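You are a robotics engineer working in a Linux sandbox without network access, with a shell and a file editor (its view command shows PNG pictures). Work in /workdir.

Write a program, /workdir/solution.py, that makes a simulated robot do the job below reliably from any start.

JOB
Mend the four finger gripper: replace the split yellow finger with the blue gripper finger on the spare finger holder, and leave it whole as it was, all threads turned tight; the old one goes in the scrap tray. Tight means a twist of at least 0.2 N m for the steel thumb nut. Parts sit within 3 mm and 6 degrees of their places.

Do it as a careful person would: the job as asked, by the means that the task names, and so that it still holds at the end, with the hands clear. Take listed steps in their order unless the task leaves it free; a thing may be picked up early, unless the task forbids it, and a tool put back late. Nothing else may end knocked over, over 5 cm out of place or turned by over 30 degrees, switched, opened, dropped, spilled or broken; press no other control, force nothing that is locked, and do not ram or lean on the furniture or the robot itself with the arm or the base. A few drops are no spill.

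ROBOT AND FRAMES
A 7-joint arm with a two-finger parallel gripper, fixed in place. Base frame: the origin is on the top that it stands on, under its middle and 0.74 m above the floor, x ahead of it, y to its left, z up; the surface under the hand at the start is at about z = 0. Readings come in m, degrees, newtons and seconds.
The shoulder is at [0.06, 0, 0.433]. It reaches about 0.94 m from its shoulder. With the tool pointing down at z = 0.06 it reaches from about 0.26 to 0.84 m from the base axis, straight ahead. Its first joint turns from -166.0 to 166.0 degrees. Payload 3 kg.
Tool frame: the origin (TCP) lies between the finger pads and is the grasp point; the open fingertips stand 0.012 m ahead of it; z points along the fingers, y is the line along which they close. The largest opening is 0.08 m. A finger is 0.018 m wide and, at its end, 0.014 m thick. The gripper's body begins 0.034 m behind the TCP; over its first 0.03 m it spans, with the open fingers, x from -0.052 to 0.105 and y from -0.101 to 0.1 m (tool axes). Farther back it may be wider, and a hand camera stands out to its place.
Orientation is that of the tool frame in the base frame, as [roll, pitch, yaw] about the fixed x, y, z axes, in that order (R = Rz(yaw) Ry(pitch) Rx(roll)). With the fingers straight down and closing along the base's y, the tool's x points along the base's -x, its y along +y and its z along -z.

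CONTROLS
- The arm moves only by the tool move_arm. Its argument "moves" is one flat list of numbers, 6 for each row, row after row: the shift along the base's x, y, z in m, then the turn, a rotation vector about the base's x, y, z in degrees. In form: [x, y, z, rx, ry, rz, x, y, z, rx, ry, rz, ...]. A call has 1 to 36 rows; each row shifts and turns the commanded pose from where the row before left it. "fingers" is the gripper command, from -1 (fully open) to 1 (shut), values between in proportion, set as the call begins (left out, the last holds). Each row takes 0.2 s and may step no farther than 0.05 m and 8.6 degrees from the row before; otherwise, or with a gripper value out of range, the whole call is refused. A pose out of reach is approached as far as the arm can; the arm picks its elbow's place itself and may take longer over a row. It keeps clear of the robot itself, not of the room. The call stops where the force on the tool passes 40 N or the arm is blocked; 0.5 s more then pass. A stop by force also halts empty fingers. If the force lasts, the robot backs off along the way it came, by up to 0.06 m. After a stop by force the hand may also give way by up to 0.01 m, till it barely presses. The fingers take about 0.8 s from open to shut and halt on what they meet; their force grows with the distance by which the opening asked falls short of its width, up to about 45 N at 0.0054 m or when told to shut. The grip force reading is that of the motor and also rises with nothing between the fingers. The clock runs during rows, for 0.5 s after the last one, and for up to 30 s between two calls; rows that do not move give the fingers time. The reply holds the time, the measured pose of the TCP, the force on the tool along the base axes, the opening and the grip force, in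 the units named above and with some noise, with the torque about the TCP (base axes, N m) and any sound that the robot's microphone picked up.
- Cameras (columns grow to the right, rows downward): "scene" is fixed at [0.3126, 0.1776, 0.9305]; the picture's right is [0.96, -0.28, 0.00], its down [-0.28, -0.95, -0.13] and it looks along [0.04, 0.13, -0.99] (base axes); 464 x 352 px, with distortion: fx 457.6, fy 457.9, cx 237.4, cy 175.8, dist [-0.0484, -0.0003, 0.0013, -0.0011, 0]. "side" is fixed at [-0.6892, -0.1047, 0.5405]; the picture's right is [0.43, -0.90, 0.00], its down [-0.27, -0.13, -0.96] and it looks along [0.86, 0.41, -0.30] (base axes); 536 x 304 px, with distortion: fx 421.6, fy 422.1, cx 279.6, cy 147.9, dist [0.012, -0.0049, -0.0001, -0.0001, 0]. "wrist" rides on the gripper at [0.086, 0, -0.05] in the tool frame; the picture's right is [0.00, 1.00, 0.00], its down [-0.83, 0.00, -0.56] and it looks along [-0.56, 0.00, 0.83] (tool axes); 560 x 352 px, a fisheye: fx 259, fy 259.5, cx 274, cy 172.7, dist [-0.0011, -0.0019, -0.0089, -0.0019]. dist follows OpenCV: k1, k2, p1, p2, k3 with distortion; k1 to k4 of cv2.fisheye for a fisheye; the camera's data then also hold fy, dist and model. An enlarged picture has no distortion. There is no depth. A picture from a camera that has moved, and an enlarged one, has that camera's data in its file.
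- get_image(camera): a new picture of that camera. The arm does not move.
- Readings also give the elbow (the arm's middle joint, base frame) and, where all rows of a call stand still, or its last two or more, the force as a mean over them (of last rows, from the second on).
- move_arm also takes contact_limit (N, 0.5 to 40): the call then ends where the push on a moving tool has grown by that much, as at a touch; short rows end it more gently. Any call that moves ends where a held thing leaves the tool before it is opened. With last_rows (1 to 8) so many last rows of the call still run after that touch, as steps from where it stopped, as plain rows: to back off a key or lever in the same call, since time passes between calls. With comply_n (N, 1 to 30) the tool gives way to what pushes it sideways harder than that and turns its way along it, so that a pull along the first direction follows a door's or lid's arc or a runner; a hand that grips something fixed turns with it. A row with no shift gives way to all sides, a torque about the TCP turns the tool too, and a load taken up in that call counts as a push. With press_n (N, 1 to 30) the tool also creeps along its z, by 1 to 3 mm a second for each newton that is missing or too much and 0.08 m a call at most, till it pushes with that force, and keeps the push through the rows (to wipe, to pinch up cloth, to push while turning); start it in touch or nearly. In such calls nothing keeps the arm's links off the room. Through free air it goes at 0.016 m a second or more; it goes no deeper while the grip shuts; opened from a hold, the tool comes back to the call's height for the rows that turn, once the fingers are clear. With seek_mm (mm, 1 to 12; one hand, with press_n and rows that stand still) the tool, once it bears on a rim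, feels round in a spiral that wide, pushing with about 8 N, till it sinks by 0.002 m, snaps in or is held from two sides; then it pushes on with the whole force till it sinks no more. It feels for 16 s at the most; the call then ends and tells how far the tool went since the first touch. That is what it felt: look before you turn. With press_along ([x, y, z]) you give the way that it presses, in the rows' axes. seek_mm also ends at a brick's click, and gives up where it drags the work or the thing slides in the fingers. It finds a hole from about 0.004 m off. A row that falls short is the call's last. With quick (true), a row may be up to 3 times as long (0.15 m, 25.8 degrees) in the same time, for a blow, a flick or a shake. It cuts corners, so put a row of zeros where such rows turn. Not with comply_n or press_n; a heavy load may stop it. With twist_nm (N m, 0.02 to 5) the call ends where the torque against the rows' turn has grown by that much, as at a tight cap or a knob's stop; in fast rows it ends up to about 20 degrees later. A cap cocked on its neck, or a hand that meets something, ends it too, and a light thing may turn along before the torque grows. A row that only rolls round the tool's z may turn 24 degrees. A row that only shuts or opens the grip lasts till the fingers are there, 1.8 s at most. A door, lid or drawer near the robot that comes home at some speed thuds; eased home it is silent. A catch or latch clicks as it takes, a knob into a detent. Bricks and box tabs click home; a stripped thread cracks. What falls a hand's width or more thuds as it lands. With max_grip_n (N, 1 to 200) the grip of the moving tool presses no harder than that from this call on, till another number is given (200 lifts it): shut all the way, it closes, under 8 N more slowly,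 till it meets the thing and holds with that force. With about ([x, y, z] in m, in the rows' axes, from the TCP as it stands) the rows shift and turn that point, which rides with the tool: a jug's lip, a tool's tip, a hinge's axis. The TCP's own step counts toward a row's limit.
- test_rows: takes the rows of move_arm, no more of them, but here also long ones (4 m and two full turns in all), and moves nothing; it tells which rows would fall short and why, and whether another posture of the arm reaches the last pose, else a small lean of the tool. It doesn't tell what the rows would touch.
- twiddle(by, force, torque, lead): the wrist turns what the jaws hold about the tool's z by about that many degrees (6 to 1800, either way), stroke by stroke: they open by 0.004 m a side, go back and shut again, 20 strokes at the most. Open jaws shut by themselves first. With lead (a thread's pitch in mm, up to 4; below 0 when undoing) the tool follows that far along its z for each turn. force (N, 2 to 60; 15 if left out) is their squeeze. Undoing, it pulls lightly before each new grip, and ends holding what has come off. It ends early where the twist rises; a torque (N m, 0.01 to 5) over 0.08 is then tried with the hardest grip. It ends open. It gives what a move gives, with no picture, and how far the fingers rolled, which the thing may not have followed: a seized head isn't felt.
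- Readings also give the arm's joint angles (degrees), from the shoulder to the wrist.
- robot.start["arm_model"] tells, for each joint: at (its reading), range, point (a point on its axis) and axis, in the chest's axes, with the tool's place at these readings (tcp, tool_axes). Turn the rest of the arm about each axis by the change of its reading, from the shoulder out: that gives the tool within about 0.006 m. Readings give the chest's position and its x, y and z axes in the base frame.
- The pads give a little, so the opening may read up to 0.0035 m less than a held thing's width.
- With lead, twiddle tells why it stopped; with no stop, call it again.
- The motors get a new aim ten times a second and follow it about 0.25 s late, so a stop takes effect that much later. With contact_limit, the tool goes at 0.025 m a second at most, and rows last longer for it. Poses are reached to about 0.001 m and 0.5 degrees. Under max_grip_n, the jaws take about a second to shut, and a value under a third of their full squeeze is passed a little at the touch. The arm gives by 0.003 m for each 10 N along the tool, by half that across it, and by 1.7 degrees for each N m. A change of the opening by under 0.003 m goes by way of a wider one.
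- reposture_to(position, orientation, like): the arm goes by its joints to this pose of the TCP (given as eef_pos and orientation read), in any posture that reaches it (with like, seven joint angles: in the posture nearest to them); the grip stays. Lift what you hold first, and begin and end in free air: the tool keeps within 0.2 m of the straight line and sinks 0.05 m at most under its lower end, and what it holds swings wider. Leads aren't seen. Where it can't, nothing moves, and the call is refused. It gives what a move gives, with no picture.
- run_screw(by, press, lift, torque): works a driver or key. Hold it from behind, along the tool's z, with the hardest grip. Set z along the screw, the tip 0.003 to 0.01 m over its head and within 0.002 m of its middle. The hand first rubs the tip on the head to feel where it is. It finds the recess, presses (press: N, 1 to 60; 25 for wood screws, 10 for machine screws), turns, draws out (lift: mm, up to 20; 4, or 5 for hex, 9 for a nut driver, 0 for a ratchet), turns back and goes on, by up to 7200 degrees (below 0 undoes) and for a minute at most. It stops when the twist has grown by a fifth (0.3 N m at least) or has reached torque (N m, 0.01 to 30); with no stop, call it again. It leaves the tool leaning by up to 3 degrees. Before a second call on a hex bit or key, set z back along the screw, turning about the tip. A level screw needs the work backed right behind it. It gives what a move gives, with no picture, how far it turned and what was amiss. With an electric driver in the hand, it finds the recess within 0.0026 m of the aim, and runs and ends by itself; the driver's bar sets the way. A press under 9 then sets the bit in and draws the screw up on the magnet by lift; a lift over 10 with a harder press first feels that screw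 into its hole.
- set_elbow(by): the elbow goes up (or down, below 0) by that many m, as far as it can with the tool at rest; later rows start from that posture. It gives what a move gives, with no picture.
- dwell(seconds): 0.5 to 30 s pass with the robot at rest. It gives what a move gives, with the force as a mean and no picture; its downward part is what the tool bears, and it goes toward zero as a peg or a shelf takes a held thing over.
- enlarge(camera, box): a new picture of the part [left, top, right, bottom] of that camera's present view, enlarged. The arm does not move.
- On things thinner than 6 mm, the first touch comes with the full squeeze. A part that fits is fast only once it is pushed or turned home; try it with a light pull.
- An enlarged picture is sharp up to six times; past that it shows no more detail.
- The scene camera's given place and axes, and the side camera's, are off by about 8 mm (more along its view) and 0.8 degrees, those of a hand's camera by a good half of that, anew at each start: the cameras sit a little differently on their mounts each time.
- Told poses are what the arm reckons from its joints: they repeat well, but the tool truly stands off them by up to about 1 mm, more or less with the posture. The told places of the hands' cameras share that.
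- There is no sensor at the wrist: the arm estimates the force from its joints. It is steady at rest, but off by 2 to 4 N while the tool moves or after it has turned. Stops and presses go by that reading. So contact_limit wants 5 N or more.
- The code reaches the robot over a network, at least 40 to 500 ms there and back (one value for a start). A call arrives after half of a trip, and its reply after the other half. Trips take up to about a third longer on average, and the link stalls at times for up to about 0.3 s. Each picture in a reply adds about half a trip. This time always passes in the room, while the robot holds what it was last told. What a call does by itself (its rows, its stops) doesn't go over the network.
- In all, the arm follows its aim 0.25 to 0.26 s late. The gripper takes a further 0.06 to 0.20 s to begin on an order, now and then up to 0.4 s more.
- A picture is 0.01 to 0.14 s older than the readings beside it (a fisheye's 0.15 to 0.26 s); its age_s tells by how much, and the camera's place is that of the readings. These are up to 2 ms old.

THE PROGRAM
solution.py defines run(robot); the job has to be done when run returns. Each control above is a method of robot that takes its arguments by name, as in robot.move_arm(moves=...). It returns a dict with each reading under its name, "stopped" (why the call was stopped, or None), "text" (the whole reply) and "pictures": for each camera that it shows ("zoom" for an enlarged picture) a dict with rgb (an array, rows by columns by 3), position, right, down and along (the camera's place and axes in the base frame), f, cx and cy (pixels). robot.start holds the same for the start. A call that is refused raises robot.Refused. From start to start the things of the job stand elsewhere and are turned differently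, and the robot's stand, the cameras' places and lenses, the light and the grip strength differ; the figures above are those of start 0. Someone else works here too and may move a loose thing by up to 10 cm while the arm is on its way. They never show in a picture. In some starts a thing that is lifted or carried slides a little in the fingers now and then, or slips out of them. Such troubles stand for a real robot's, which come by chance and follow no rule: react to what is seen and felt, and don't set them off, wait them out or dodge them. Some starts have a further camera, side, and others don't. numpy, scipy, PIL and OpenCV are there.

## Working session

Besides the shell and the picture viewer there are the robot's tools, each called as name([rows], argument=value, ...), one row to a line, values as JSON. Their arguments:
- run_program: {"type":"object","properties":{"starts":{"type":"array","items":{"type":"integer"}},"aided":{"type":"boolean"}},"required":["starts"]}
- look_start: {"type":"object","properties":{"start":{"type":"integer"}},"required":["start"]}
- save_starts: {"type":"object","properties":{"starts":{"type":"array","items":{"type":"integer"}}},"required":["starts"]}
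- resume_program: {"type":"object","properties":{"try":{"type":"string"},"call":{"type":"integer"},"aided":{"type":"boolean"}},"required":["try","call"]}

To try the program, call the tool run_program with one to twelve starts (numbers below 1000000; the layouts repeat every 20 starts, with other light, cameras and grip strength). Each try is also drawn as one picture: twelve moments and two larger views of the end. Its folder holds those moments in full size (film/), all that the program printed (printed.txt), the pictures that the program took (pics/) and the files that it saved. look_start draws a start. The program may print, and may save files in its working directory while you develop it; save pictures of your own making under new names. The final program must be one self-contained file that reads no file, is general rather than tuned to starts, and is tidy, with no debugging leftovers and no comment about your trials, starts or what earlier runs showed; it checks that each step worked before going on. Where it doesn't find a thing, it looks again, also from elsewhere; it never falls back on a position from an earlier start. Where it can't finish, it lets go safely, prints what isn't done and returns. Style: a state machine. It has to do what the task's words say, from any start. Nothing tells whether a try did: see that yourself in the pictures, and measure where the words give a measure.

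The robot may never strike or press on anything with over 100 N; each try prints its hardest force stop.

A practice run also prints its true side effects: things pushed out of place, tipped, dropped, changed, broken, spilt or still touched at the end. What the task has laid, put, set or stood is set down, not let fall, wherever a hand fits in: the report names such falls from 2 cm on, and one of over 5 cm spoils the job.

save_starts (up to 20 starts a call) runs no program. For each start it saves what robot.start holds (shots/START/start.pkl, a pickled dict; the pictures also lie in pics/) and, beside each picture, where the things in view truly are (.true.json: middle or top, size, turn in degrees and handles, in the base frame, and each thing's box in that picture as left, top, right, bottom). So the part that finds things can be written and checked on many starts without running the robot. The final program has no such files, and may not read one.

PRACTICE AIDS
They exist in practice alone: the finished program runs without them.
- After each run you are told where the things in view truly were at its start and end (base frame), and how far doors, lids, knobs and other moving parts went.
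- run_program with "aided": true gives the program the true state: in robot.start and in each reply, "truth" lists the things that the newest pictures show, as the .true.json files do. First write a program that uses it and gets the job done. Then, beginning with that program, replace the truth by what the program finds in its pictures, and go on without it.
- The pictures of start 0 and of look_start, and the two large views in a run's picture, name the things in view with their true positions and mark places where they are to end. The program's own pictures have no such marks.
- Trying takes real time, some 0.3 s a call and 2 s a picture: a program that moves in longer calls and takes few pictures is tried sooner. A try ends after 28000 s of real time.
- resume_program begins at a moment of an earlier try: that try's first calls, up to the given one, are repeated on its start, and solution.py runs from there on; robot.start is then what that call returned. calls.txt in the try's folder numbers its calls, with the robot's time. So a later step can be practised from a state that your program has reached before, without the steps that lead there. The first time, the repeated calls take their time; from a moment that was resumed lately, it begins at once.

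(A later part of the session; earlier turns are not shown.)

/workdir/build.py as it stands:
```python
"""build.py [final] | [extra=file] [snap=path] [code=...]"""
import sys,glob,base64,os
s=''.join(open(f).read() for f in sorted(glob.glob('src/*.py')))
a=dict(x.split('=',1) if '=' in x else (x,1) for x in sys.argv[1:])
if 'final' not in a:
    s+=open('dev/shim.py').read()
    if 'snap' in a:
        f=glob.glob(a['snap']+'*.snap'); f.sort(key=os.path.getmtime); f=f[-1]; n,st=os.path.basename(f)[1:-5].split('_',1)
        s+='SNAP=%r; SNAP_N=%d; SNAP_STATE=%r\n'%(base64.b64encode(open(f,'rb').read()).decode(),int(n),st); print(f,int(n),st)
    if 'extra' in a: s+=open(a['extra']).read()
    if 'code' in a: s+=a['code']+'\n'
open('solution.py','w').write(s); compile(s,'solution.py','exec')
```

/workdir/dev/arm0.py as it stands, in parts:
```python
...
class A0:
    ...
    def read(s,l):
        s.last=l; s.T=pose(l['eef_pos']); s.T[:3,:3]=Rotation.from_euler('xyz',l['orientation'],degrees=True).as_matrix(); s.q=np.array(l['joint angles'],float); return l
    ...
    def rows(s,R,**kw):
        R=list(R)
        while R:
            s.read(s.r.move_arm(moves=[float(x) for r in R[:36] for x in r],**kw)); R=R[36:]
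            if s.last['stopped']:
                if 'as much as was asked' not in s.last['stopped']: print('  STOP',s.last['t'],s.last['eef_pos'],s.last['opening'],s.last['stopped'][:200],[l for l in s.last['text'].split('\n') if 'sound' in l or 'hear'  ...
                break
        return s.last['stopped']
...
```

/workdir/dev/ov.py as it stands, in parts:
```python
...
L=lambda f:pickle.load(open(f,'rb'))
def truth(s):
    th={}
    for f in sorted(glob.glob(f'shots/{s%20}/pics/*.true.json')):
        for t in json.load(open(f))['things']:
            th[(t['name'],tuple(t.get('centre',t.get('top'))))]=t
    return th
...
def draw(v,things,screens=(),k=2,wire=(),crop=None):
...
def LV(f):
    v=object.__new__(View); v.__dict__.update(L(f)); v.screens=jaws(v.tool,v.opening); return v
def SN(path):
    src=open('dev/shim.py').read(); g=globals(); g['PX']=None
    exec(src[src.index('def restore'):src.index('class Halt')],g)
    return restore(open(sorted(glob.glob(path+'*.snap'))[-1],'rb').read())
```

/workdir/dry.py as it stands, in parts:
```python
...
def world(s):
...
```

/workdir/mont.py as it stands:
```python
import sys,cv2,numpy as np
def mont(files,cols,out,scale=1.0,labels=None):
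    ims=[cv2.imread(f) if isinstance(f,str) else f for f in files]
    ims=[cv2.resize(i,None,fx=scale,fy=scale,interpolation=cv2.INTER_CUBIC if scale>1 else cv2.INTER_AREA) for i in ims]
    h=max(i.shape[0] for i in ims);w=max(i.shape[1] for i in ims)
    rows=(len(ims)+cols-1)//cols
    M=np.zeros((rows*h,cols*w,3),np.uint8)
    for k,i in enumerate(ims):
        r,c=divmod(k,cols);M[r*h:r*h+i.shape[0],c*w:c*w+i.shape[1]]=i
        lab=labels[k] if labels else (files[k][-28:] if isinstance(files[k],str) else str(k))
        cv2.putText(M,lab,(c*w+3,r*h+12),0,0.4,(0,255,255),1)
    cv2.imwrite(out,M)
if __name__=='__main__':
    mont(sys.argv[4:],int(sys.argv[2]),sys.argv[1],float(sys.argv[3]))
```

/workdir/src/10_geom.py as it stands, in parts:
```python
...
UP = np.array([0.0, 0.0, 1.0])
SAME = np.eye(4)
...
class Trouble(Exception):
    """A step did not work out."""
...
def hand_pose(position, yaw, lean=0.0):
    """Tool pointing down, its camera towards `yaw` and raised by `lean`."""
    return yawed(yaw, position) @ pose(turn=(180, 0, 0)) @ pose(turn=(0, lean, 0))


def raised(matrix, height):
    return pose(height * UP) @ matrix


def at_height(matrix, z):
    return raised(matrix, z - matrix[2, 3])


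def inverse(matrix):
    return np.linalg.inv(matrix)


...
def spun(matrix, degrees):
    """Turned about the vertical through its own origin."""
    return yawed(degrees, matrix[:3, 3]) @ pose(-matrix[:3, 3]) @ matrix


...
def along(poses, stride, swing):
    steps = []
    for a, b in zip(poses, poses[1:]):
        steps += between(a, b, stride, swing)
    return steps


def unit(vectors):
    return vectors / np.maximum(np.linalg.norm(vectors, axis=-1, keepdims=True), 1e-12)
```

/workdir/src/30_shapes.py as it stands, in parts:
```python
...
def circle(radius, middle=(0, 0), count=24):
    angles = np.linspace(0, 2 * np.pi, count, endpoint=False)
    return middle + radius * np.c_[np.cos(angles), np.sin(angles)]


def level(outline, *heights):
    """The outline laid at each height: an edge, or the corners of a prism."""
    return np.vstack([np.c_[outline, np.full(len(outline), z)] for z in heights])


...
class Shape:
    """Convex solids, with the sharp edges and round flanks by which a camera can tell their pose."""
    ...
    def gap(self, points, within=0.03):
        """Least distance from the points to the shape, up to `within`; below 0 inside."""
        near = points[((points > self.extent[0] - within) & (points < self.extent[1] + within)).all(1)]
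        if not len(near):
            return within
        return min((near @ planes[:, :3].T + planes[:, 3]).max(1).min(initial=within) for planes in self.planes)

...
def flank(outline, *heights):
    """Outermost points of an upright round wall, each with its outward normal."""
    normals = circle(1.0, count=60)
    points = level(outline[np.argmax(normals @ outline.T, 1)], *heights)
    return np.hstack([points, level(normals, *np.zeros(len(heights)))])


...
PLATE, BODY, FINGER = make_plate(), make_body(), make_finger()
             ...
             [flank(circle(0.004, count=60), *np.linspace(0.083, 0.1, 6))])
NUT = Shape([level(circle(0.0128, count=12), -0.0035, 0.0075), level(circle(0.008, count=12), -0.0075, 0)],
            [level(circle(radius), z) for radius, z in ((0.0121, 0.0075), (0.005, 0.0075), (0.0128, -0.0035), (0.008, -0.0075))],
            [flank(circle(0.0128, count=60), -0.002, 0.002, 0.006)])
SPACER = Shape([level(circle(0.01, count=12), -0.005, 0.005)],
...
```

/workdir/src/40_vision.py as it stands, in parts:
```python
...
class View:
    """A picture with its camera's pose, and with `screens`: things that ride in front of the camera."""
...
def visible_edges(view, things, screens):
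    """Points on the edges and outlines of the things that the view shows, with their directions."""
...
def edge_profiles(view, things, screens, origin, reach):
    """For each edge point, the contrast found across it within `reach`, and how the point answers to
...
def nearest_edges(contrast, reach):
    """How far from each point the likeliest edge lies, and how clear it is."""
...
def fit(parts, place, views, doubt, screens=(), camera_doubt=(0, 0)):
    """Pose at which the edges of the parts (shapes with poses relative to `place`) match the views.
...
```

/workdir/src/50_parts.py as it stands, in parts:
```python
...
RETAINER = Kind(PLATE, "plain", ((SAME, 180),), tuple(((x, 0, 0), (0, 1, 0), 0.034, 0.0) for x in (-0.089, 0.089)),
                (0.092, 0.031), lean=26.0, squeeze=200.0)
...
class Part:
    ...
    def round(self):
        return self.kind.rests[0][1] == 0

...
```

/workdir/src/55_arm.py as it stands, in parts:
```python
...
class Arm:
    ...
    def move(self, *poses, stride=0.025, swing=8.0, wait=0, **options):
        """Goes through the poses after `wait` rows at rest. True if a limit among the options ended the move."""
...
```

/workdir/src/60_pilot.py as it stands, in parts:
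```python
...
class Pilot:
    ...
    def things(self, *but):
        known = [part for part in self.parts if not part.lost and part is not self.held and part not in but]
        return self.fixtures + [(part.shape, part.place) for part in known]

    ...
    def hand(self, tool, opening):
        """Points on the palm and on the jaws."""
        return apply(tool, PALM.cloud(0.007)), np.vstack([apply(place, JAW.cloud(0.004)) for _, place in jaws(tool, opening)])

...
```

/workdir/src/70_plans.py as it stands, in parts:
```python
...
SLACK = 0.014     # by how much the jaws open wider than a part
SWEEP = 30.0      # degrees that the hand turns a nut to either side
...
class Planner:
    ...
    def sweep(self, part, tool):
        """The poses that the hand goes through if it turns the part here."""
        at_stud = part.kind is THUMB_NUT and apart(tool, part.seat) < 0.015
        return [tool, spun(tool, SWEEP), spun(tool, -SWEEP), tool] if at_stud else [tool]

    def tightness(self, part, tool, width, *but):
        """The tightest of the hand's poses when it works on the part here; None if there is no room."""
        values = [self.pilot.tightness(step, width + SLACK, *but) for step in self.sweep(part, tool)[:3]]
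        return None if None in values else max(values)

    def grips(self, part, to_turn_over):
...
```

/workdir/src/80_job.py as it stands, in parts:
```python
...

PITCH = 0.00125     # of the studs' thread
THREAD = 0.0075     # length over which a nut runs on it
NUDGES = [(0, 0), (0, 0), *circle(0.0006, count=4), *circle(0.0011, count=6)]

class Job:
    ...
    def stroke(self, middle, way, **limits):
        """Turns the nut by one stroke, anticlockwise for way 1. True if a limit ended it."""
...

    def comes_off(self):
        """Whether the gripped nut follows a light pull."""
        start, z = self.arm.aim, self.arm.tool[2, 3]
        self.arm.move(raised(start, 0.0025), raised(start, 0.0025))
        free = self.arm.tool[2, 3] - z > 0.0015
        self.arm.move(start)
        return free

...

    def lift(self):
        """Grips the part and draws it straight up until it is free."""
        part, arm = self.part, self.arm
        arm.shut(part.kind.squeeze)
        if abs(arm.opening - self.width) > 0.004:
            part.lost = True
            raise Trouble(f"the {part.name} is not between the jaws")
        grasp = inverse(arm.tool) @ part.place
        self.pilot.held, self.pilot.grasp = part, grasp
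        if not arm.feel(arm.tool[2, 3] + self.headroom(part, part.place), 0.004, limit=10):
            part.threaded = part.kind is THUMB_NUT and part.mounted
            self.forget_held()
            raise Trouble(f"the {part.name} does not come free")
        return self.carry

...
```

```bash
cd /workdir && grep -n "" runs/024_start2/moves.txt | awk -F: '{print}' | cut -d: -f2- | awk '$1>=140 && $1<=158' | cut -c1-330; sed -n 5,12p runs/024_start2/moves.txt | cut -c1-300
```

```text
140 371.7 move_arm 9 {'fingers': 1.0, 'max_grip_n': 30.0} [0.4546, 0.3345, 0.1148] [-179.8, -13.9, -105.0] F [0.2, -0.7, 0.5] T [0.01, 0.08, -0.15] op 0.0251 24.5 j [41.7, 33.2, -0.1, 122.7, -13.0, 36.4, -22.1]  
141 373.1 move_arm 2 {} [0.4546, 0.3345, 0.1148] [-179.9, -13.9, -105.0] F [0.7, 1.4, -5.2] T [0.0, -0.05, 0.01] op 0.0251 23.9 j [41.7, 33.2, -0.1, 122.7, -13.0, 36.4, -22.1]  
142 374.4 move_arm 1 {} [0.4546, 0.3345, 0.1148] [-179.9, -13.9, -105.0] F [-1.3, -0.2, 0.6] T [0.05, 0.01, -0.07] op 0.0251 24.3 j [41.7, 33.2, -0.1, 122.7, -13.0, 36.4, -22.1]  
143 377.5 move_arm 9 {'fingers': 0.135} [0.4544, 0.3345, 0.1148] [-179.6, -13.8, -165.2] F [-0.7, -2.1, 1.4] T [0.16, -0.09, 0.22] op 0.034 0.1 j [42.3, 33.5, -2.8, 121.9, 11.3, 37.8, 15.2]  
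144 380.9 move_arm 9 {'fingers': 1.0, 'max_grip_n': 30.0} [0.4545, 0.3343, 0.1151] [-179.8, -14.0, -105.0] F [0.9, -0.4, -0.4] T [-0.05, 0.0, 0.17] op 0.0251 24.2 j [41.6, 33.2, 0.0, 122.7, -13.1, 36.5, -22.0]  
145 382.3 move_arm 2 {} [0.4545, 0.3343, 0.1151] [-179.9, -14.0, -104.9] F [1.0, 2.0, -6.3] T [-0.08, 0.04, 0.14] op 0.0251 24.9 j [41.6, 33.1, 0.0, 122.7, -13.1, 36.5, -22.1]  
146 383.6 move_arm 1 {} [0.4545, 0.3343, 0.1151] [-179.9, -14.0, -104.9] F [-0.8, 0.5, -0.1] T [-0.17, -0.02, 0.15] op 0.0251 24.5 j [41.5, 33.2, 0.0, 122.7, -13.1, 36.5, -22.1]  
147 387.0 move_arm 9 {'fingers': 0.135} [0.4544, 0.3342, 0.1145] [179.9, -13.6, -164.9] F [1.2, -1.3, -0.6] T [0.07, 0.24, -0.03] op 0.034 0.1 j [41.7, 33.4, -2.3, 122.1, 11.5, 37.4, 14.6]  
148 390.2 move_arm 9 {'fingers': 1.0, 'max_grip_n': 30.0} [0.4545, 0.3346, 0.1145] [179.9, -13.8, -105.1] F [-0.4, 0.5, 1.3] T [-0.13, -0.12, -0.04] op 0.0251 23.6 j [42.6, 33.3, -1.0, 122.7, -11.7, 36.3, -23.0]  
149 391.7 move_arm 2 {} [0.4543, 0.3343, 0.1167] [179.9, -13.9, -105.1] F [-0.3, 0.8, 0.1] T [-0.13, -0.28, -0.07] op 0.0251 23.9 j [42.6, 32.9, -0.9, 122.8, -11.6, 36.6, -23.0]  
150 392.9 move_arm 1 {} [0.4546, 0.3344, 0.1146] [179.9, -13.8, -105.1] F [0.4, 0.6, 0.4] T [-0.15, -0.01, 0.2] op 0.0251 24.4 j [42.6, 33.2, -1.0, 122.7, -11.7, 36.3, -23.0]  
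151 396.2 move_arm 9 {'fingers': 0.135} [0.4547, 0.3342, 0.1147] [-179.8, -13.7, -165.0] F [0.6, -3.4, 0.5] T [0.18, 0.11, -0.09] op 0.0343 0.1 j [41.9, 33.5, -2.5, 122.0, 11.3, 37.7, 14.9]  
152 399.6 move_arm 9 {'fingers': 1.0, 'max_grip_n': 30.0} [0.4545, 0.3341, 0.1145] [-179.9, -13.9, -104.9] F [0.0, 0.9, -0.2] T [-0.08, -0.07, -0.07] op 0.0251 24.2 j [42.6, 33.2, -1.0, 122.8, -12.2, 36.2, -22.7]  
153 401.4 move_arm 4 {} [0.4547, 0.3343, 0.1145] [-179.9, -14.0, -134.9] F [-0.6, -0.1, 0.0] T [-0.09, -0.09, 0.11] op 0.0251 23.8 j [42.1, 33.8, -1.6, 121.1, -0.4, 39.0, -3.9]  
154 402.7 move_arm 1 {'fingers': 1.0, 'max_grip_n': 30.0} [0.4547, 0.3342, 0.1145] [-179.9, -14.0, -134.9] F [-1.6, -0.2, 0.2] T [-0.08, -0.08, -0.02] op 0.0251 23.8 j [42.2, 33.8, -1.6, 121.1, -0.5, 39.0, -4.0]  
155 404.3 move_arm 3 {} [0.4547, 0.3342, 0.1145] [-179.9, -14.0, -134.9] F [-1.7, -0.1, 0.1] T [-0.06, -0.07, -0.01] op 0.0251 24.3 j [42.2, 33.8, -1.6, 121.1, -0.5, 39.0, -4.0]  
156 405.9 move_arm 5 {'contact_limit': 10} [0.4547, 0.3342, 0.1145] [-180.0, -14.0, -134.8] F [-0.4, 0.2, -0.3] T [-0.01, -0.06, -0.08] op 0.0251 24.0 j [42.0, 33.8, -1.5, 121.2, -0.5, 39.0, -4.1] stopped in row 2: the force on the tool changed by as much as was aske 
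157 407.4 move_arm 1 {'fingers': 0.009999999999999898} [0.4547, 0.3342, 0.1145] [-180.0, -14.0, -134.8] F [-0.6, 0.2, -0.5] T [0.0, -0.09, -0.1] op 0.0389 0.0 j [42.0, 33.8, -1.5, 121.2, -0.5, 39.0, -4.1]  
158 413.2 move_arm 24 {'contact_limit': 12} [0.4546, 0.3345, 0.2102] [-180.0, -14.0, -134.8] F [1.4, -1.7, 0.3] T [0.14, 0.04, 0.15] op 0.0389 0.1 j [41.7, 21.3, -1.1, 123.2, -1.0, 49.3, -3.9]  
46 112.6 move_arm 11 {'contact_limit': 6.0} [0.4547, 0.3345, 0.1086] [-179.9, -13.8, -134.9] F [0.6, -0.4, 1.8] T [0.19, 0.02, 0.17] op 0.0399 0.1 j [43.1, 34.6, -2.4, 121.0, 0.5, 38.2, -4.6]  
47 114.8 move_arm 5 {'fingers': 0.135} [0.4545, 0.3341, 0.109] [-179.7, -13.7, -165.3] F [1.1, -2.8, -0.2] T [0.33, 0.23, -0.11] op 0.035 0.1 j [42.7, 34.3, -3.2, 121.8, 12.2, 37.2, 14.6]  
48 118.2 move_arm 9 {'fingers': 1.0, 'max_grip_n': 30.0} [0.4546, 0.3339, 0.1091] [-179.9, -14.0, -104.7] F [-0.1, 0.0, 0.2] T [0.03, -0.04, -0.03] op 0.0251 24.0 j [42.2, 34.0, -0.7, 122.5, -12.7, 35.8, -22.5]  
49 121.4 move_arm 9 {'fingers': 0.135} [0.4539, 0.334, 0.109] [180.0, -13.7, -165.0] F [0.1, -3.5, 1.2] T [0.35, -0.02, -0.05] op 0.0343 0.0 j [42.5, 34.2, -3.0, 121.9, 12.4, 37.0, 14.1]  
50 124.6 move_arm 9 {'fingers': 1.0, 'max_grip_n': 30.0} [0.4547, 0.3338, 0.1094] [-180.0, -14.1, -105.1] F [0.1, -3.0, 1.8] T [0.2, 0.21, -0.1] op 0.0251 24.1 j [42.2, 34.0, -0.6, 122.4, -12.5, 36.0, -22.4]  
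51 127.6 move_arm 9 {'fingers': 0.135} [0.4545, 0.3343, 0.1095] [-179.7, -13.8, -165.0] F [0.2, -1.6, 0.0] T [0.07, 0.02, 0.01] op 0.0343 0.0 j [42.8, 34.3, -3.3, 121.6, 12.1, 37.5, 14.4]  
52 130.8 move_arm 9 {'fingers': 1.0, 'max_grip_n': 30.0} [0.4548, 0.3341, 0.1098] [-179.9, -14.1, -105.0] F [0.1, 0.4, -0.3] T [-0.24, -0.21, -0.2] op 0.0251 24.7 j [42.4, 34.0, -0.8, 122.4, -12.6, 36.0, -22.3]  
53 134.1 move_arm 9 {'fingers': 0.135} [0.4542, 0.3344, 0.1101] [-179.8, -13.8, -165.4] F [1.2, -2.2, 0.9] T [0.21, 0.18, -0.12] op 0.0343 0.1 j [42.6, 34.1, -3.1, 121.9, 12.3, 37.3, 14.6]  
```

```bash
cd /workdir && cat > t26.py <<'E'
exec(open('dev/ov.py').read())
for k,t in truth(2).items():
    if 'nut' in k[0] or 'spacer' in k[0] or 'plate' in k[0]: print(t)
job=SN('runs/024_start2/s0167_reach'); nut=job.part; print(job.eyes.base[:3,3],nut.seat[:3,3]); print(inverse(View(L('shots/2/start.pkl')['pictures']['wrist']).frame)[:0])
vs=[LV(f'runs/024_start2/v{n:04d}.pkl') for n in (164,167,172,192,195)]
P=at_height(nut.seat,0.105)
ims=[draw(v,[(NUT,P)],job.pilot.things(nut),k=2,crop=500) for v in vs[:3]]; cv2.imwrite('v/a.png',np.hstack(ims))
for name,sh in (('top',Shape(NUT.corners,[level(circle(0.0121),0.0075)])),('hole',Shape(NUT.corners,[level(circle(0.005),0.0075)]))):
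    Q,q=fit([(sh,SAME)],P,vs,(0.001,0.001,0.002,0,0,0)); print(name,(Q-P)[:3,3]*1000,q)
PL=[p for p in job.parts if p.kind is RETAINER][0]
Q,q=fit([(PLATE,SAME)],PL.seat,vs,(0.001,0.001,0.002,0,0,0),job.pilot.things(PL)); print('plate',(Q-PL.seat)[:3,3]*1000,q)
E
python3 t26.py
```

```text
{'name': 'retainer plate', 'centre': [0.407, 0.286, 0.076], 'size': [0.204, 0.09, 0.008], 'yaw': -135.0, 'tilt': 0, 'foot_top_z': [0.072, 0.08], 'box': [122, 157, 240, 248]}
{'name': 'red spacer', 'centre': [0.455, 0.334, 0.085], 'size': [0.02, 0.02, 0.01], 'yaw': -135.0, 'tilt': 0, 'foot_top_z': [0.08, 0.09], 'box': [211, 229, 225, 239]}
{'name': 'red spacer', 'centre': [0.359, 0.238, 0.085], 'size': [0.02, 0.02, 0.01], 'yaw': -135.0, 'tilt': 0, 'foot_top_z': [0.08, 0.09], 'box': [137, 176, 150, 189]}
{'name': 'steel thumb nut', 'centre': [0.455, 0.334, 0.097], 'size': [0.026, 0.026, 0.015], 'yaw': -135.0, 'tilt': 0, 'foot_top_z': [0.09, 0.105], 'box': [206, 235, 225, 252]}
{'name': 'steel thumb nut', 'centre': [0.359, 0.238, 0.097], 'size': [0.026, 0.026, 0.015], 'yaw': -135.0, 'tilt': 0, 'foot_top_z': [0.09, 0.105], 'box': [129, 181, 148, 201]}
[ 0.4068  0.2862 -0.0001] [0.4548 0.3344 0.0974]
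[]
top [-0.2992 -0.3655  1.4902] 0.6791666666666667
hole [-0.0226  0.0093  0.7627] 0.9083333333333333
plate [-0.5707  0.5603  1.3512] 0.9175257731958762
```

View /workdir/v/a.png

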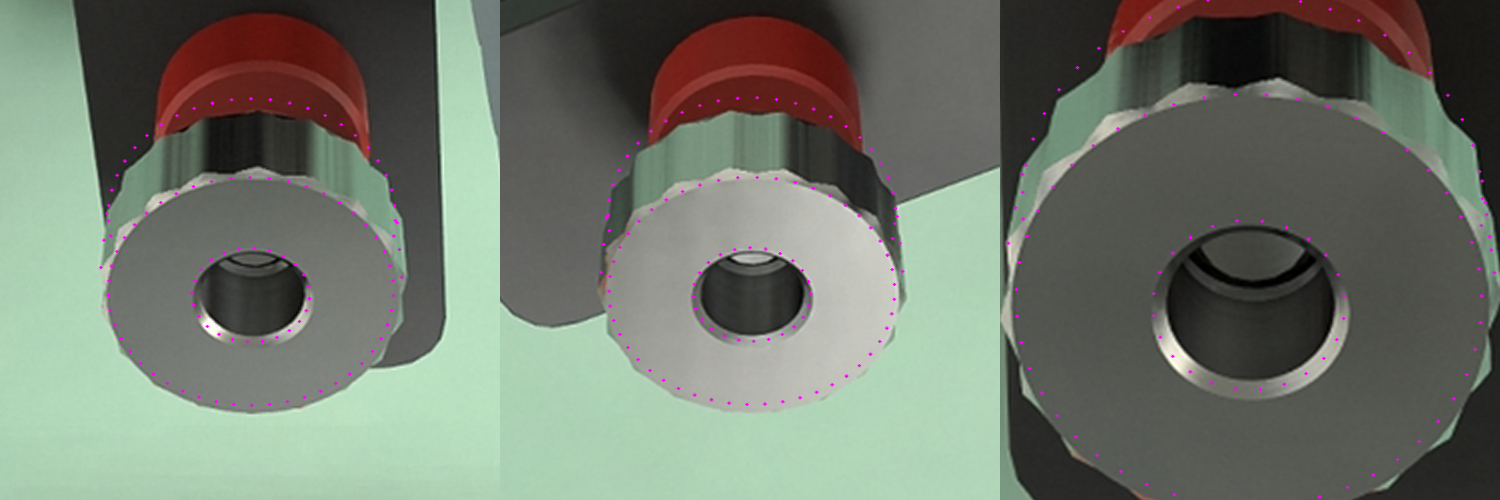

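```bash
cd /workdir && cat > t26.py <<'E'
exec(open('dev/ov.py').read())
job=SN('runs/024_start2/s0167_reach'); nut=job.part
vs=[LV(f'runs/024_start2/v{n:04d}.pkl') for n in (164,167,172,192,195,200)]
P=at_height(nut.seat,0.105)
P,q=fit([(Shape(NUT.corners,[level(circle(0.005),0.0075),level(circle(0.0122),0.0075)]),SAME)],P,vs,(0.001,0.001,0.002,0,0,0)); print(P[:3,3],q)
# radial / vertical residuals of each circle
def resid(r,z,corners):
    sh=Shape(corners,[level(circle(r,count=60),z)],spacing=0.001); rows=[];ds=[]
    for v in vs:
        pts,tan=visible_edges(v,[(sh,P)],[])
        if len(pts)<5: continue
        c,a,px=edge_profiles(v,[(sh,P)],[],P[:3,3],0.0009); d,cl=nearest_edges(c,0.0009); rad=unit((pts-P[:3,3])*(1,1,0))
        ok=cl>0.45; rows.append(np.c_[(a[:,:3]*rad).sum(1),a[:,2]][ok]); ds.append(d[ok])
    A=np.vstack(rows); d=np.concatenate(ds); w=np.ones(len(d))
    for _ in range(8): x=np.linalg.lstsq(A*w[:,None],d*w,rcond=None)[0]; w=1/np.hypot(0.0002,d-A@x)
    print(r,z,'->',np.round((np.array([r,z])+x)*1000,2),len(d),'rms %.2f'%(1000*np.median(np.abs(d-A@x))))
C=[level(circle(0.012,count=12),-0.002,0.0075)]
resid(0.0122,0.0075,C); resid(0.005,0.0075,C); resid(0.0127,-0.0025,C); resid(0.0127,-0.0035,C); resid(0.0127,-0.0015,C)
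E
python3 t26.py
```

```text
[0.4547 0.3343 0.106 ] 0.8773148148148148
0.0122 0.0075 -> [12.32  7.46] 342 rms 0.10
0.005 0.0075 -> [5.07 7.46] 336 rms 0.09
0.0127 -0.0025 -> [12.79 -1.92] 211 rms 0.15
0.0127 -0.0035 -> [12.71 -2.23] 191 rms 0.15
0.0127 -0.0015 -> [12.86 -1.6 ] 211 rms 0.17
```

```bash
cd /workdir && python3 - <<'E'
s=open('src/30_shapes.py').read()
s=s.replace("level(circle(0.0128, count=12), -0.0035, 0.0075)","level(circle(0.0128, count=12), -0.0025, 0.0075)")
s=s.replace("((0.0121, 0.0075), (0.005, 0.0075), (0.0128, -0.0035), (0.008, -0.0075))","((0.01235, 0.0075), (0.00505, 0.0075), (0.01275, -0.002), (0.008, -0.0075))")
s=s.replace("flank(circle(0.0128, count=60), -0.002, 0.002, 0.006)","flank(circle(0.0128, count=60), -0.001, 0.002, 0.005)")
open('src/30_shapes.py','w').write(s)
s=open('src/80_job.py').read()
a=s.index('    def comes_off(self)'); b=s.index('    def lift(self)')
s=s[:a]+'''    def follows_pull(self):
        """Whether the gripped nut follows a light pull. If it doesn't, the hand lets up again."""
        start, z = self.arm.aim, self.arm.tool[2, 3]
        self.arm.move(raised(start, 0.0025), raised(start, 0.0025))
        if self.arm.tool[2, 3] - z > 0.0015:
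            return True
        self.arm.move(start)
        return False

    def loosen(self):
        """Undoes a nut until it comes off the end of its stud."""
        nut, middle = self.part, self.arm.aim
        nut.tight, left = False, nut.seat[2, 3] + THREAD - nut.place[2, 3]
        for rise in np.arange(1, 70) * LEAD:
            self.stroke(raised(middle, min(rise, left)), 1)
            if rise > left - 0.0005 and self.follows_pull():
                nut.threaded, nut.place = False, at_height(nut.place, nut.place[2, 3] + self.arm.tool[2, 3] - middle[2, 3])
                return self.lift
        nut.lost = True
        raise Trouble(f"the {nut.name} does not come loose")

'''+s[b:]
s=s.replace('''PITCH = 0.00125     # of the studs' thread
THREAD = 0.0075     # length over which a nut runs on it
''','''THREAD = 0.0075                     # length over which a nut runs on its stud
LEAD = 0.00125 * 2 * SWEEP / 360    # how far it runs in one stroke
''')
open('src/80_job.py','w').write(s)
E
python3 build.py snap=runs/023_start2/s0039_choose "code=HALT=lambda job,name: name in('tighten','give_up') or job.setbacks>2 or (job.part and job.part.tries>3)"
```

```text
runs/023_start2/s0039_choose.snap 39 choose
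```

resume_program(try="023_start2", call=39)

```text
start 2: the program ran to its end; ended at 499 s after 152 calls; force stops 3, the hardest at 52 N; side effects: mend finger2 is still touched; picture: runs/025_start2/film.png
truly, at the start (base frame, m): blue gripper finger middle [0.403, 0.318, 0.115], turned 135.0 degrees; blue gripper finger middle [0.193, 0.271, 0.049], turned -39.0 degrees; blue gripper finger middle [0.438, 0.283, 0.115], turned -45.0 degrees; blue gripper finger middle [0.41, 0.255, 0.115], turned -45.0 degrees; retainer plate middle [0.407, 0.286, 0.076], turned -135.0 degrees; red spacer middle [0.455, 0.334, 0.085], turned -135.0 degrees; red spacer middle [0.359, 0.238, 0.085], turned -135.0 degrees; steel thumb nut middle [0.455, 0.334, 0.097], turned -135.0 degrees; steel thumb nut middle [0.359, 0.238, 0.097], turned -135.0 degrees; split yellow finger middle [0.375, 0.29, 0.115], turned 135.0 degrees; mend scrap top [0.626, 0.477, 0.004], turned -135.0 degrees; spare finger holder middle [0.166, 0.187, 0.007], turned -135.0 degrees
truly, at the end (base frame, m): blue gripper finger middle [0.403, 0.318, 0.115], turned 135.0 degrees; blue gripper finger middle [0.193, 0.271, 0.049], turned -39.0 degrees; blue gripper finger middle [0.439, 0.282, 0.115], turned -46.0 degrees; blue gripper finger middle [0.41, 0.255, 0.115], turned -45.0 degrees; retainer plate middle [0.407, 0.286, 0.076], turned -135.0 degrees; red spacer middle [0.455, 0.334, 0.085], turned -137.0 degrees; red spacer middle [0.359, 0.239, 0.085], turned -135.0 degrees; steel thumb nut middle [0.534, 0.386, 0.008], turned -74.0 degrees; steel thumb nut middle [0.359, 0.238, 0.098], turned -48.0 degrees; split yellow finger middle [0.375, 0.29, 0.115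], turned 135.0 degrees; mend scrap top [0.626, 0.477, 0.004], turned -135.0 degrees; gripper leaflet middle [0.566, 0.142, 0.133], turned -143.0 degrees; spare finger holder middle [0.166, 0.187, 0.007], turned -135.0 degrees; scrap tray middle [0.626, 0.477, 0.015], turned -135.0 degrees
[39 t0 cpu1] reach far thumb nut 
   fit confirm [44] q 0.94 [-0.2  0.2  1.8] [-0. -0. -0.]
[46 t113 cpu2] loosen far thumb nut 
[143 t386 cpu2] lift far thumb nut 
[146 t391 cpu2] carry far thumb nut 
[149 t396 cpu2] set_down far thumb nut -> [533.8 385.6   7.4] yaw 45.2 tilt 0.0
   fit locate_in_hand [150] q 0.97 [ 0.3 -0.1 -1.6] [ 0.1 -0.1  0.1]
[154 t407 cpu3] release far thumb nut 
   fit confirm [159] q 0.81 [-0.1  1.   0. ] [-0.   0.   0.1]
[159 t415 cpu3] reach near thumb nut 
   fit confirm [164] q 0.93 [0.1 0.5 1.1] [-0.  0.  0.]
[166 t436 cpu6] loosen near thumb nut 
loosen: stopped in row 9: the force on the tool passed its limit at 40 N (the readings are from after the stop); the commanded pose is now the measured one
[170 t449 cpu6] recover near thumb nut 
[172 t457 cpu6] reach near thumb nut 
   fit confirm [177] q 0.92 [0.1 0.1 0.4] [ 0.  0. -0.]
[179 t471 cpu7] loosen near thumb nut 
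loosen: stopped in row 1: the force on the tool passed its limit at 44 N (the readings are from after the stop); the commanded pose is now the measured one
[181 t475 cpu7] recover near thumb nut 
[183 t482 cpu7] reach near thumb nut 
   fit confirm [188] q 0.92 [0.  0.1 0.3] [ 0. -0.  0.]
[190 t496 cpu9] loosen near thumb nut 
loosen: stopped in row 5: the force on the tool passed its limit at 52 N (the readings are from after the stop); the commanded pose is now the measured one
[191 t499 cpu9] recover near thumb nut 
halted
```

```bash
cd /workdir; awk '$1>=159' runs/025_start2/moves.txt | cut -c1-260
```

```text
160 426.6 move_arm 34 {} [0.3583, 0.2382, 0.1566] [179.9, 0.0, 45.4] F [-1.3, 0.1, 1.6] T [0.08, -0.19, -0.04] op 0.0403 0.1 j [14.4, 12.5, 19.2, 157.5, -21.3, 11.5, -171.3]  
161 427.9 move_arm 1 {'fingers': 0.009999999999999898} [0.3584, 0.2382, 0.1568] [179.9, 0.0, 45.4] F [-1.0, 0.1, 1.5] T [0.18, -0.2, -0.05] op 0.0403 0.1 j [14.4, 12.4, 19.2, 157.5, -21.3, 11.5, -171.3]  
162 429.4 dwell 0 {'seconds': 0.5} [0.3584, 0.2382, 0.1568] [179.9, 0.0, 45.4] F [-1.0, 0.0, 1.3] T [0.22, -0.18, 0.04] op 0.0403 0.0 j [14.4, 12.4, 19.2, 157.5, -21.3, 11.5, -171.3]  
165 432.8 move_arm 3 {} [0.3594, 0.2384, 0.1409] [179.9, 0.0, 45.4] F [0.6, 0.9, 0.4] T [0.04, 0.19, -0.06] op 0.0403 0.1 j [17.8, 15.9, 14.7, 156.2, -26.3, 9.2, -167.5]  
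166 436.1 move_arm 11 {'contact_limit': 6.0} [0.3592, 0.2385, 0.1086] [179.9, 0.0, 45.4] F [-0.3, -0.8, 1.3] T [0.06, -0.08, 0.07] op 0.0403 0.1 j [25.2, 22.6, 6.0, 153.7, -32.8, 4.4, -161.9]  
167 438.3 move_arm 5 {'fingers': 0.135} [0.3591, 0.2385, 0.1091] [-180.0, -0.1, 15.3] F [-1.4, -0.6, 0.4] T [0.11, -0.07, -0.06] op 0.0343 0.2 j [30.2, 22.1, 3.3, 154.7, -22.1, 3.3, -139.9]  
168 442.1 move_arm 9 {'fingers': 1.0, 'max_grip_n': 30.0} [0.3591, 0.2406, 0.1112] [179.9, -0.4, 75.6] F [-1.6, 4.4, 7.1] T [0.21, -0.22, 0.04] op 0.0244 24.3 j [17.5, 23.1, 11.6, 152.5, -44.0, 6.2, -183.6]  
169 446.0 move_arm 9 {'fingers': 0.135} [0.3593, 0.2384, 0.1094] [180.0, 0.0, 15.1] F [-1.3, 0.8, 0.9] T [-0.03, -0.15, 0.01] op 0.0343 0.1 j [28.7, 22.2, 4.1, 154.5, -25.0, 3.7, -137.6]  
170 449.1 move_arm 9 {'fingers': 1.0, 'max_grip_n': 30.0} [0.3601, 0.24, 0.1113] [-178.9, -0.6, 57.3] F [-0.6, 0.1, 3.5] T [-0.27, 0.01, 0.01] op 0.0244 23.8 j [17.6, 22.9, 11.9, 153.2, -37.3, 5.5, -171.5] stopped in row 9: the force on the tool passed its lim
171 450.6 move_arm 1 {'fingers': 0.009999999999999898} [0.3601, 0.2401, 0.1109] [-178.9, -0.9, 57.4] F [1.1, 0.8, 1.9] T [0.2, -0.14, 0.07] op 0.0396 0.0 j [18.0, 23.0, 11.4, 153.2, -37.7, 5.0, -171.3]  
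172 456.7 move_arm 25 {'contact_limit': 12} [0.3597, 0.2402, 0.2094] [-178.9, -0.6, 57.3] F [-1.5, 0.3, -0.8] T [0.11, -0.01, -0.17] op 0.0396 0.0 j [-6.4, 0.8, 44.8, 159.3, 2.1, 20.0, -200.8]  
173 461.4 move_arm 10 {} [0.3597, 0.238, 0.1586] [-180.0, 0.2, 45.2] F [-1.3, -0.7, 0.6] T [-0.06, -0.1, -0.14] op 0.0396 0.1 j [6.0, 13.0, 26.3, 156.9, -26.7, 12.9, -167.4]  
174 462.7 move_arm 1 {'fingers': 0.009999999999999898} [0.3597, 0.238, 0.1586] [-180.0, 0.2, 45.2] F [-1.3, -0.7, 0.6] T [-0.06, -0.11, -0.04] op 0.0396 0.2 j [6.0, 13.0, 26.3, 156.9, -26.7, 12.9, -167.4]  
175 464.2 dwell 0 {'seconds': 0.5} [0.3597, 0.238, 0.1586] [-180.0, 0.2, 45.2] F [-1.4, -0.8, 0.5] T [-0.07, -0.05, 0.0] op 0.0396 0.1 j [6.0, 13.0, 26.3, 156.9, -26.7, 12.9, -167.4]  
178 467.6 move_arm 3 {} [0.3587, 0.2388, 0.1409] [-180.0, 0.2, 45.2] F [-0.9, -0.6, -0.5] T [-0.16, -0.12, -0.04] op 0.0396 0.0 j [10.6, 16.8, 20.4, 155.5, -33.3, 10.6, -162.2]  
179 470.8 move_arm 11 {'contact_limit': 6.0} [0.3585, 0.2388, 0.1087] [-180.0, 0.2, 45.2] F [-0.4, -1.6, 2.6] T [0.26, 0.07, 0.02] op 0.0396 0.1 j [18.8, 23.2, 10.6, 152.6, -41.7, 6.3, -155.1]  
180 473.1 move_arm 5 {'fingers': 0.135} [0.3583, 0.2467, 0.1099] [174.7, -0.1, 25.4] F [-3.7, 19.7, -7.2] T [-2.63, -0.97, 5.21] op 0.0386 16.9 j [35.6, 22.0, -0.8, 152.0, -36.1, 8.4, -134.6]  
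181 474.6 move_arm 9 {'fingers': 1.0, 'max_grip_n': 30.0} [0.36, 0.2447, 0.1115] [173.8, -0.4, 25.9] F [-1.1, -0.4, 0.9] T [0.0, -0.11, 0.0] op 0.0337 0.1 j [36.6, 21.7, -1.9, 151.8, -38.0, 8.9, -133.4] stopped in row 1: the force on the tool passed its limit 
182 476.0 move_arm 1 {'fingers': 0.009999999999999898} [0.3602, 0.2446, 0.1114] [173.8, -0.3, 25.8] F [-0.3, -0.5, 0.9] T [0.0, 0.03, -0.02] op 0.0399 0.0 j [36.5, 21.7, -1.9, 151.8, -37.9, 9.0, -133.5]  
183 482.1 move_arm 25 {'contact_limit': 12} [0.36, 0.2444, 0.2102] [173.8, -0.3, 25.9] F [0.0, -0.3, -1.2] T [0.29, 0.12, -0.07] op 0.0399 0.1 j [27.5, 1.2, 11.6, 157.4, -16.2, 23.4, -151.8]  
184 487.1 move_arm 11 {} [0.3597, 0.2388, 0.1588] [-180.0, 0.1, 45.4] F [0.1, -0.1, 0.7] T [-0.03, 0.09, -0.22] op 0.0399 0.1 j [14.8, 12.1, 19.2, 157.4, -19.5, 12.0, -172.7]  
185 488.4 move_arm 1 {'fingers': 0.009999999999999898} [0.3597, 0.2387, 0.1588] [-180.0, 0.1, 45.4] F [0.2, -0.2, 0.9] T [0.02, 0.19, -0.23] op 0.0399 0.0 j [14.8, 12.1, 19.1, 157.4, -19.6, 12.0, -172.7]  
186 490.0 dwell 0 {'seconds': 0.5} [0.3597, 0.2387, 0.1588] [-180.0, 0.1, 45.4] F [0.2, -0.1, 0.7] T [0.03, 0.16, -0.3] op 0.0399 0.0 j [14.8, 12.1, 19.1, 157.4, -19.6, 12.0, -172.7]  
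189 493.2 move_arm 3 {} [0.3588, 0.2384, 0.1409] [-180.0, 0.1, 45.4] F [-0.1, -0.4, -1.1] T [0.38, -0.01, 0.05] op 0.0399 0.1 j [18.4, 15.7, 14.4, 156.4, -25.0, 9.3, -168.4]  
190 496.5 move_arm 11 {'contact_limit': 6.0} [0.3587, 0.2386, 0.1092] [-180.0, 0.1, 45.4] F [0.9, 1.0, 1.3] T [-0.24, 0.26, -0.06] op 0.0399 0.1 j [25.5, 22.4, 6.1, 153.9, -31.2, 4.6, -163.2]  
191 498.8 move_arm 5 {'fingers': 0.135} [0.3584, 0.2454, 0.1108] [174.8, -0.3, 28.0] F [-0.3, 1.4, 2.7] T [-0.14, -0.18, 0.18] op 0.0389 0.1 j [42.8, 21.7, -6.3, 153.3, -26.7, 6.3, -144.4] stopped in row 5: the force on the tool passed its limit at 52 N (the  
```

View /workdir/runs/025_start2/film.png

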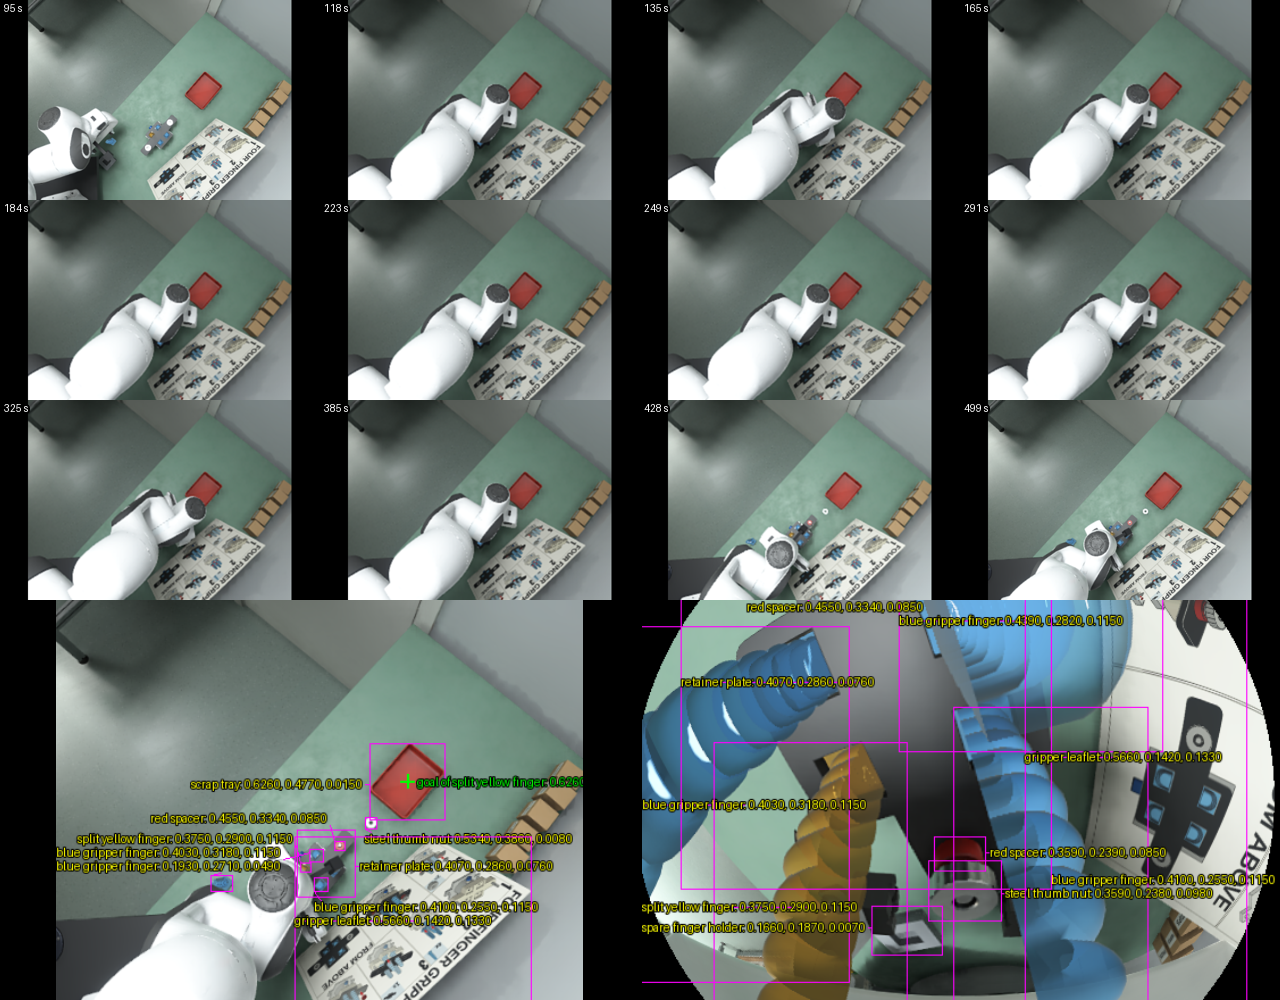

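```bash
cd /workdir && python3 - <<'E'
s=open('src/70_plans.py').read()
s=s.replace('''        values = [self.pilot.tightness(step, width + SLACK, *but) for step in self.sweep(part, tool)[:3]]
        return None if None in values else max(values)
''','''        tight = self.pilot.tightness(tool, width + SLACK, *but)
        for step in along(self.sweep(part, tool)[:3], 1, 5) if tight is not None else ():
            if self.pilot.gap(self.pilot.hand(step, 0)[0], *but) < 0.0035:
                return None
        return tight
''')
open('src/70_plans.py','w').write(s)
E
cat > t27.py <<'E'
exec(open('dry.py').read().split("if __name__")[0]); V=False
job,R,B=world(2); p=job.pilot
nut=[x for x in job.parts if x.name=='near thumb nut'][0]
for yaw,lean,up in ((45,14,0.010),(45,14,0.009),(45,15,0.010),(45,16,0.010),(45,17,0.002),(45,17,0.009),(45,12,0.011),(45,0,0.01),(45,24,0.01),(225,-14,0.01),(225,-17,0.01)):
    tool=hand_pose(nut.seat[:3,3]+up*UP,yaw,lean)
    print(yaw,lean,up,np.array([p.gap(p.hand(spun(tool,a),0.04)[0],nut)*1000 for a in range(0,56,5)]).round(1))
E
python3 t27.py; ls -la --time-style=full-iso runs/025_start2/ | awk '{print $7,$9}' | sort | sed -n '2,4p;$p'; cat runs/025_start2/calls.txt | tail -3
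```

```text
45 14 0.01 [ 7.7  7.5  6.1  6.6  7.7  8.7  8.3  6.8  4.8  0.7 -2.8 -6.3]
45 14 0.009 [ 6.7  6.7  5.6  6.   6.7  7.8  7.7  6.1  4.7  0.6 -2.9 -6.4]
45 15 0.01 [ 8.9  7.4  5.9  6.5  8.7  8.5  8.3  6.8  5.4  1.3 -2.3 -6.1]
45 16 0.01 [ 8.7  7.3  5.9  6.7  8.5  8.3  8.2  6.9  5.4  1.9 -1.7 -5.8]
45 17 0.002 [ 3.6  2.1  0.8  1.7  3.6  3.6  3.2  1.7  0.6  2.  -1.7 -6. ]
45 17 0.009 [ 7.9  6.6  5.1  6.3  7.6  7.6  7.5  6.2  4.7  2.5 -1.1 -5.4]
45 12 0.011 [ 6.3  5.7  5.7  5.7  5.7  7.3  8.9  7.3  3.5 -0.4 -3.8 -5.8]
45 0 0.01 [ 2.  -4.9 -4.6 -4.8 -4.8 -4.7  2.  -0.6 -4.9 -4.2 -4.8 -5.9]
45 24 0.01 [12.  12.  12.  12.  13.3 12.  12.  12.  11.4  7.3  3.1 -1.3]
225 -14 0.01 [ 2.   3.   3.5  4.4  5.2  4.3  3.7  4.6  3.   0.7 -2.8 -6.3]
225 -17 0.01 [ 5.6  4.8  7.1  8.   7.   7.2  7.   7.9  4.9  2.6 -1.1 -5.4]
00:00:00.000000000 calls.txt
00:00:00.000000000 film.png
03:41:38.655170220 ..
03:49:01.283191381 .
189 493.2 s move_arm
190 496.5 s move_arm
191 498.8 s move_arm
```

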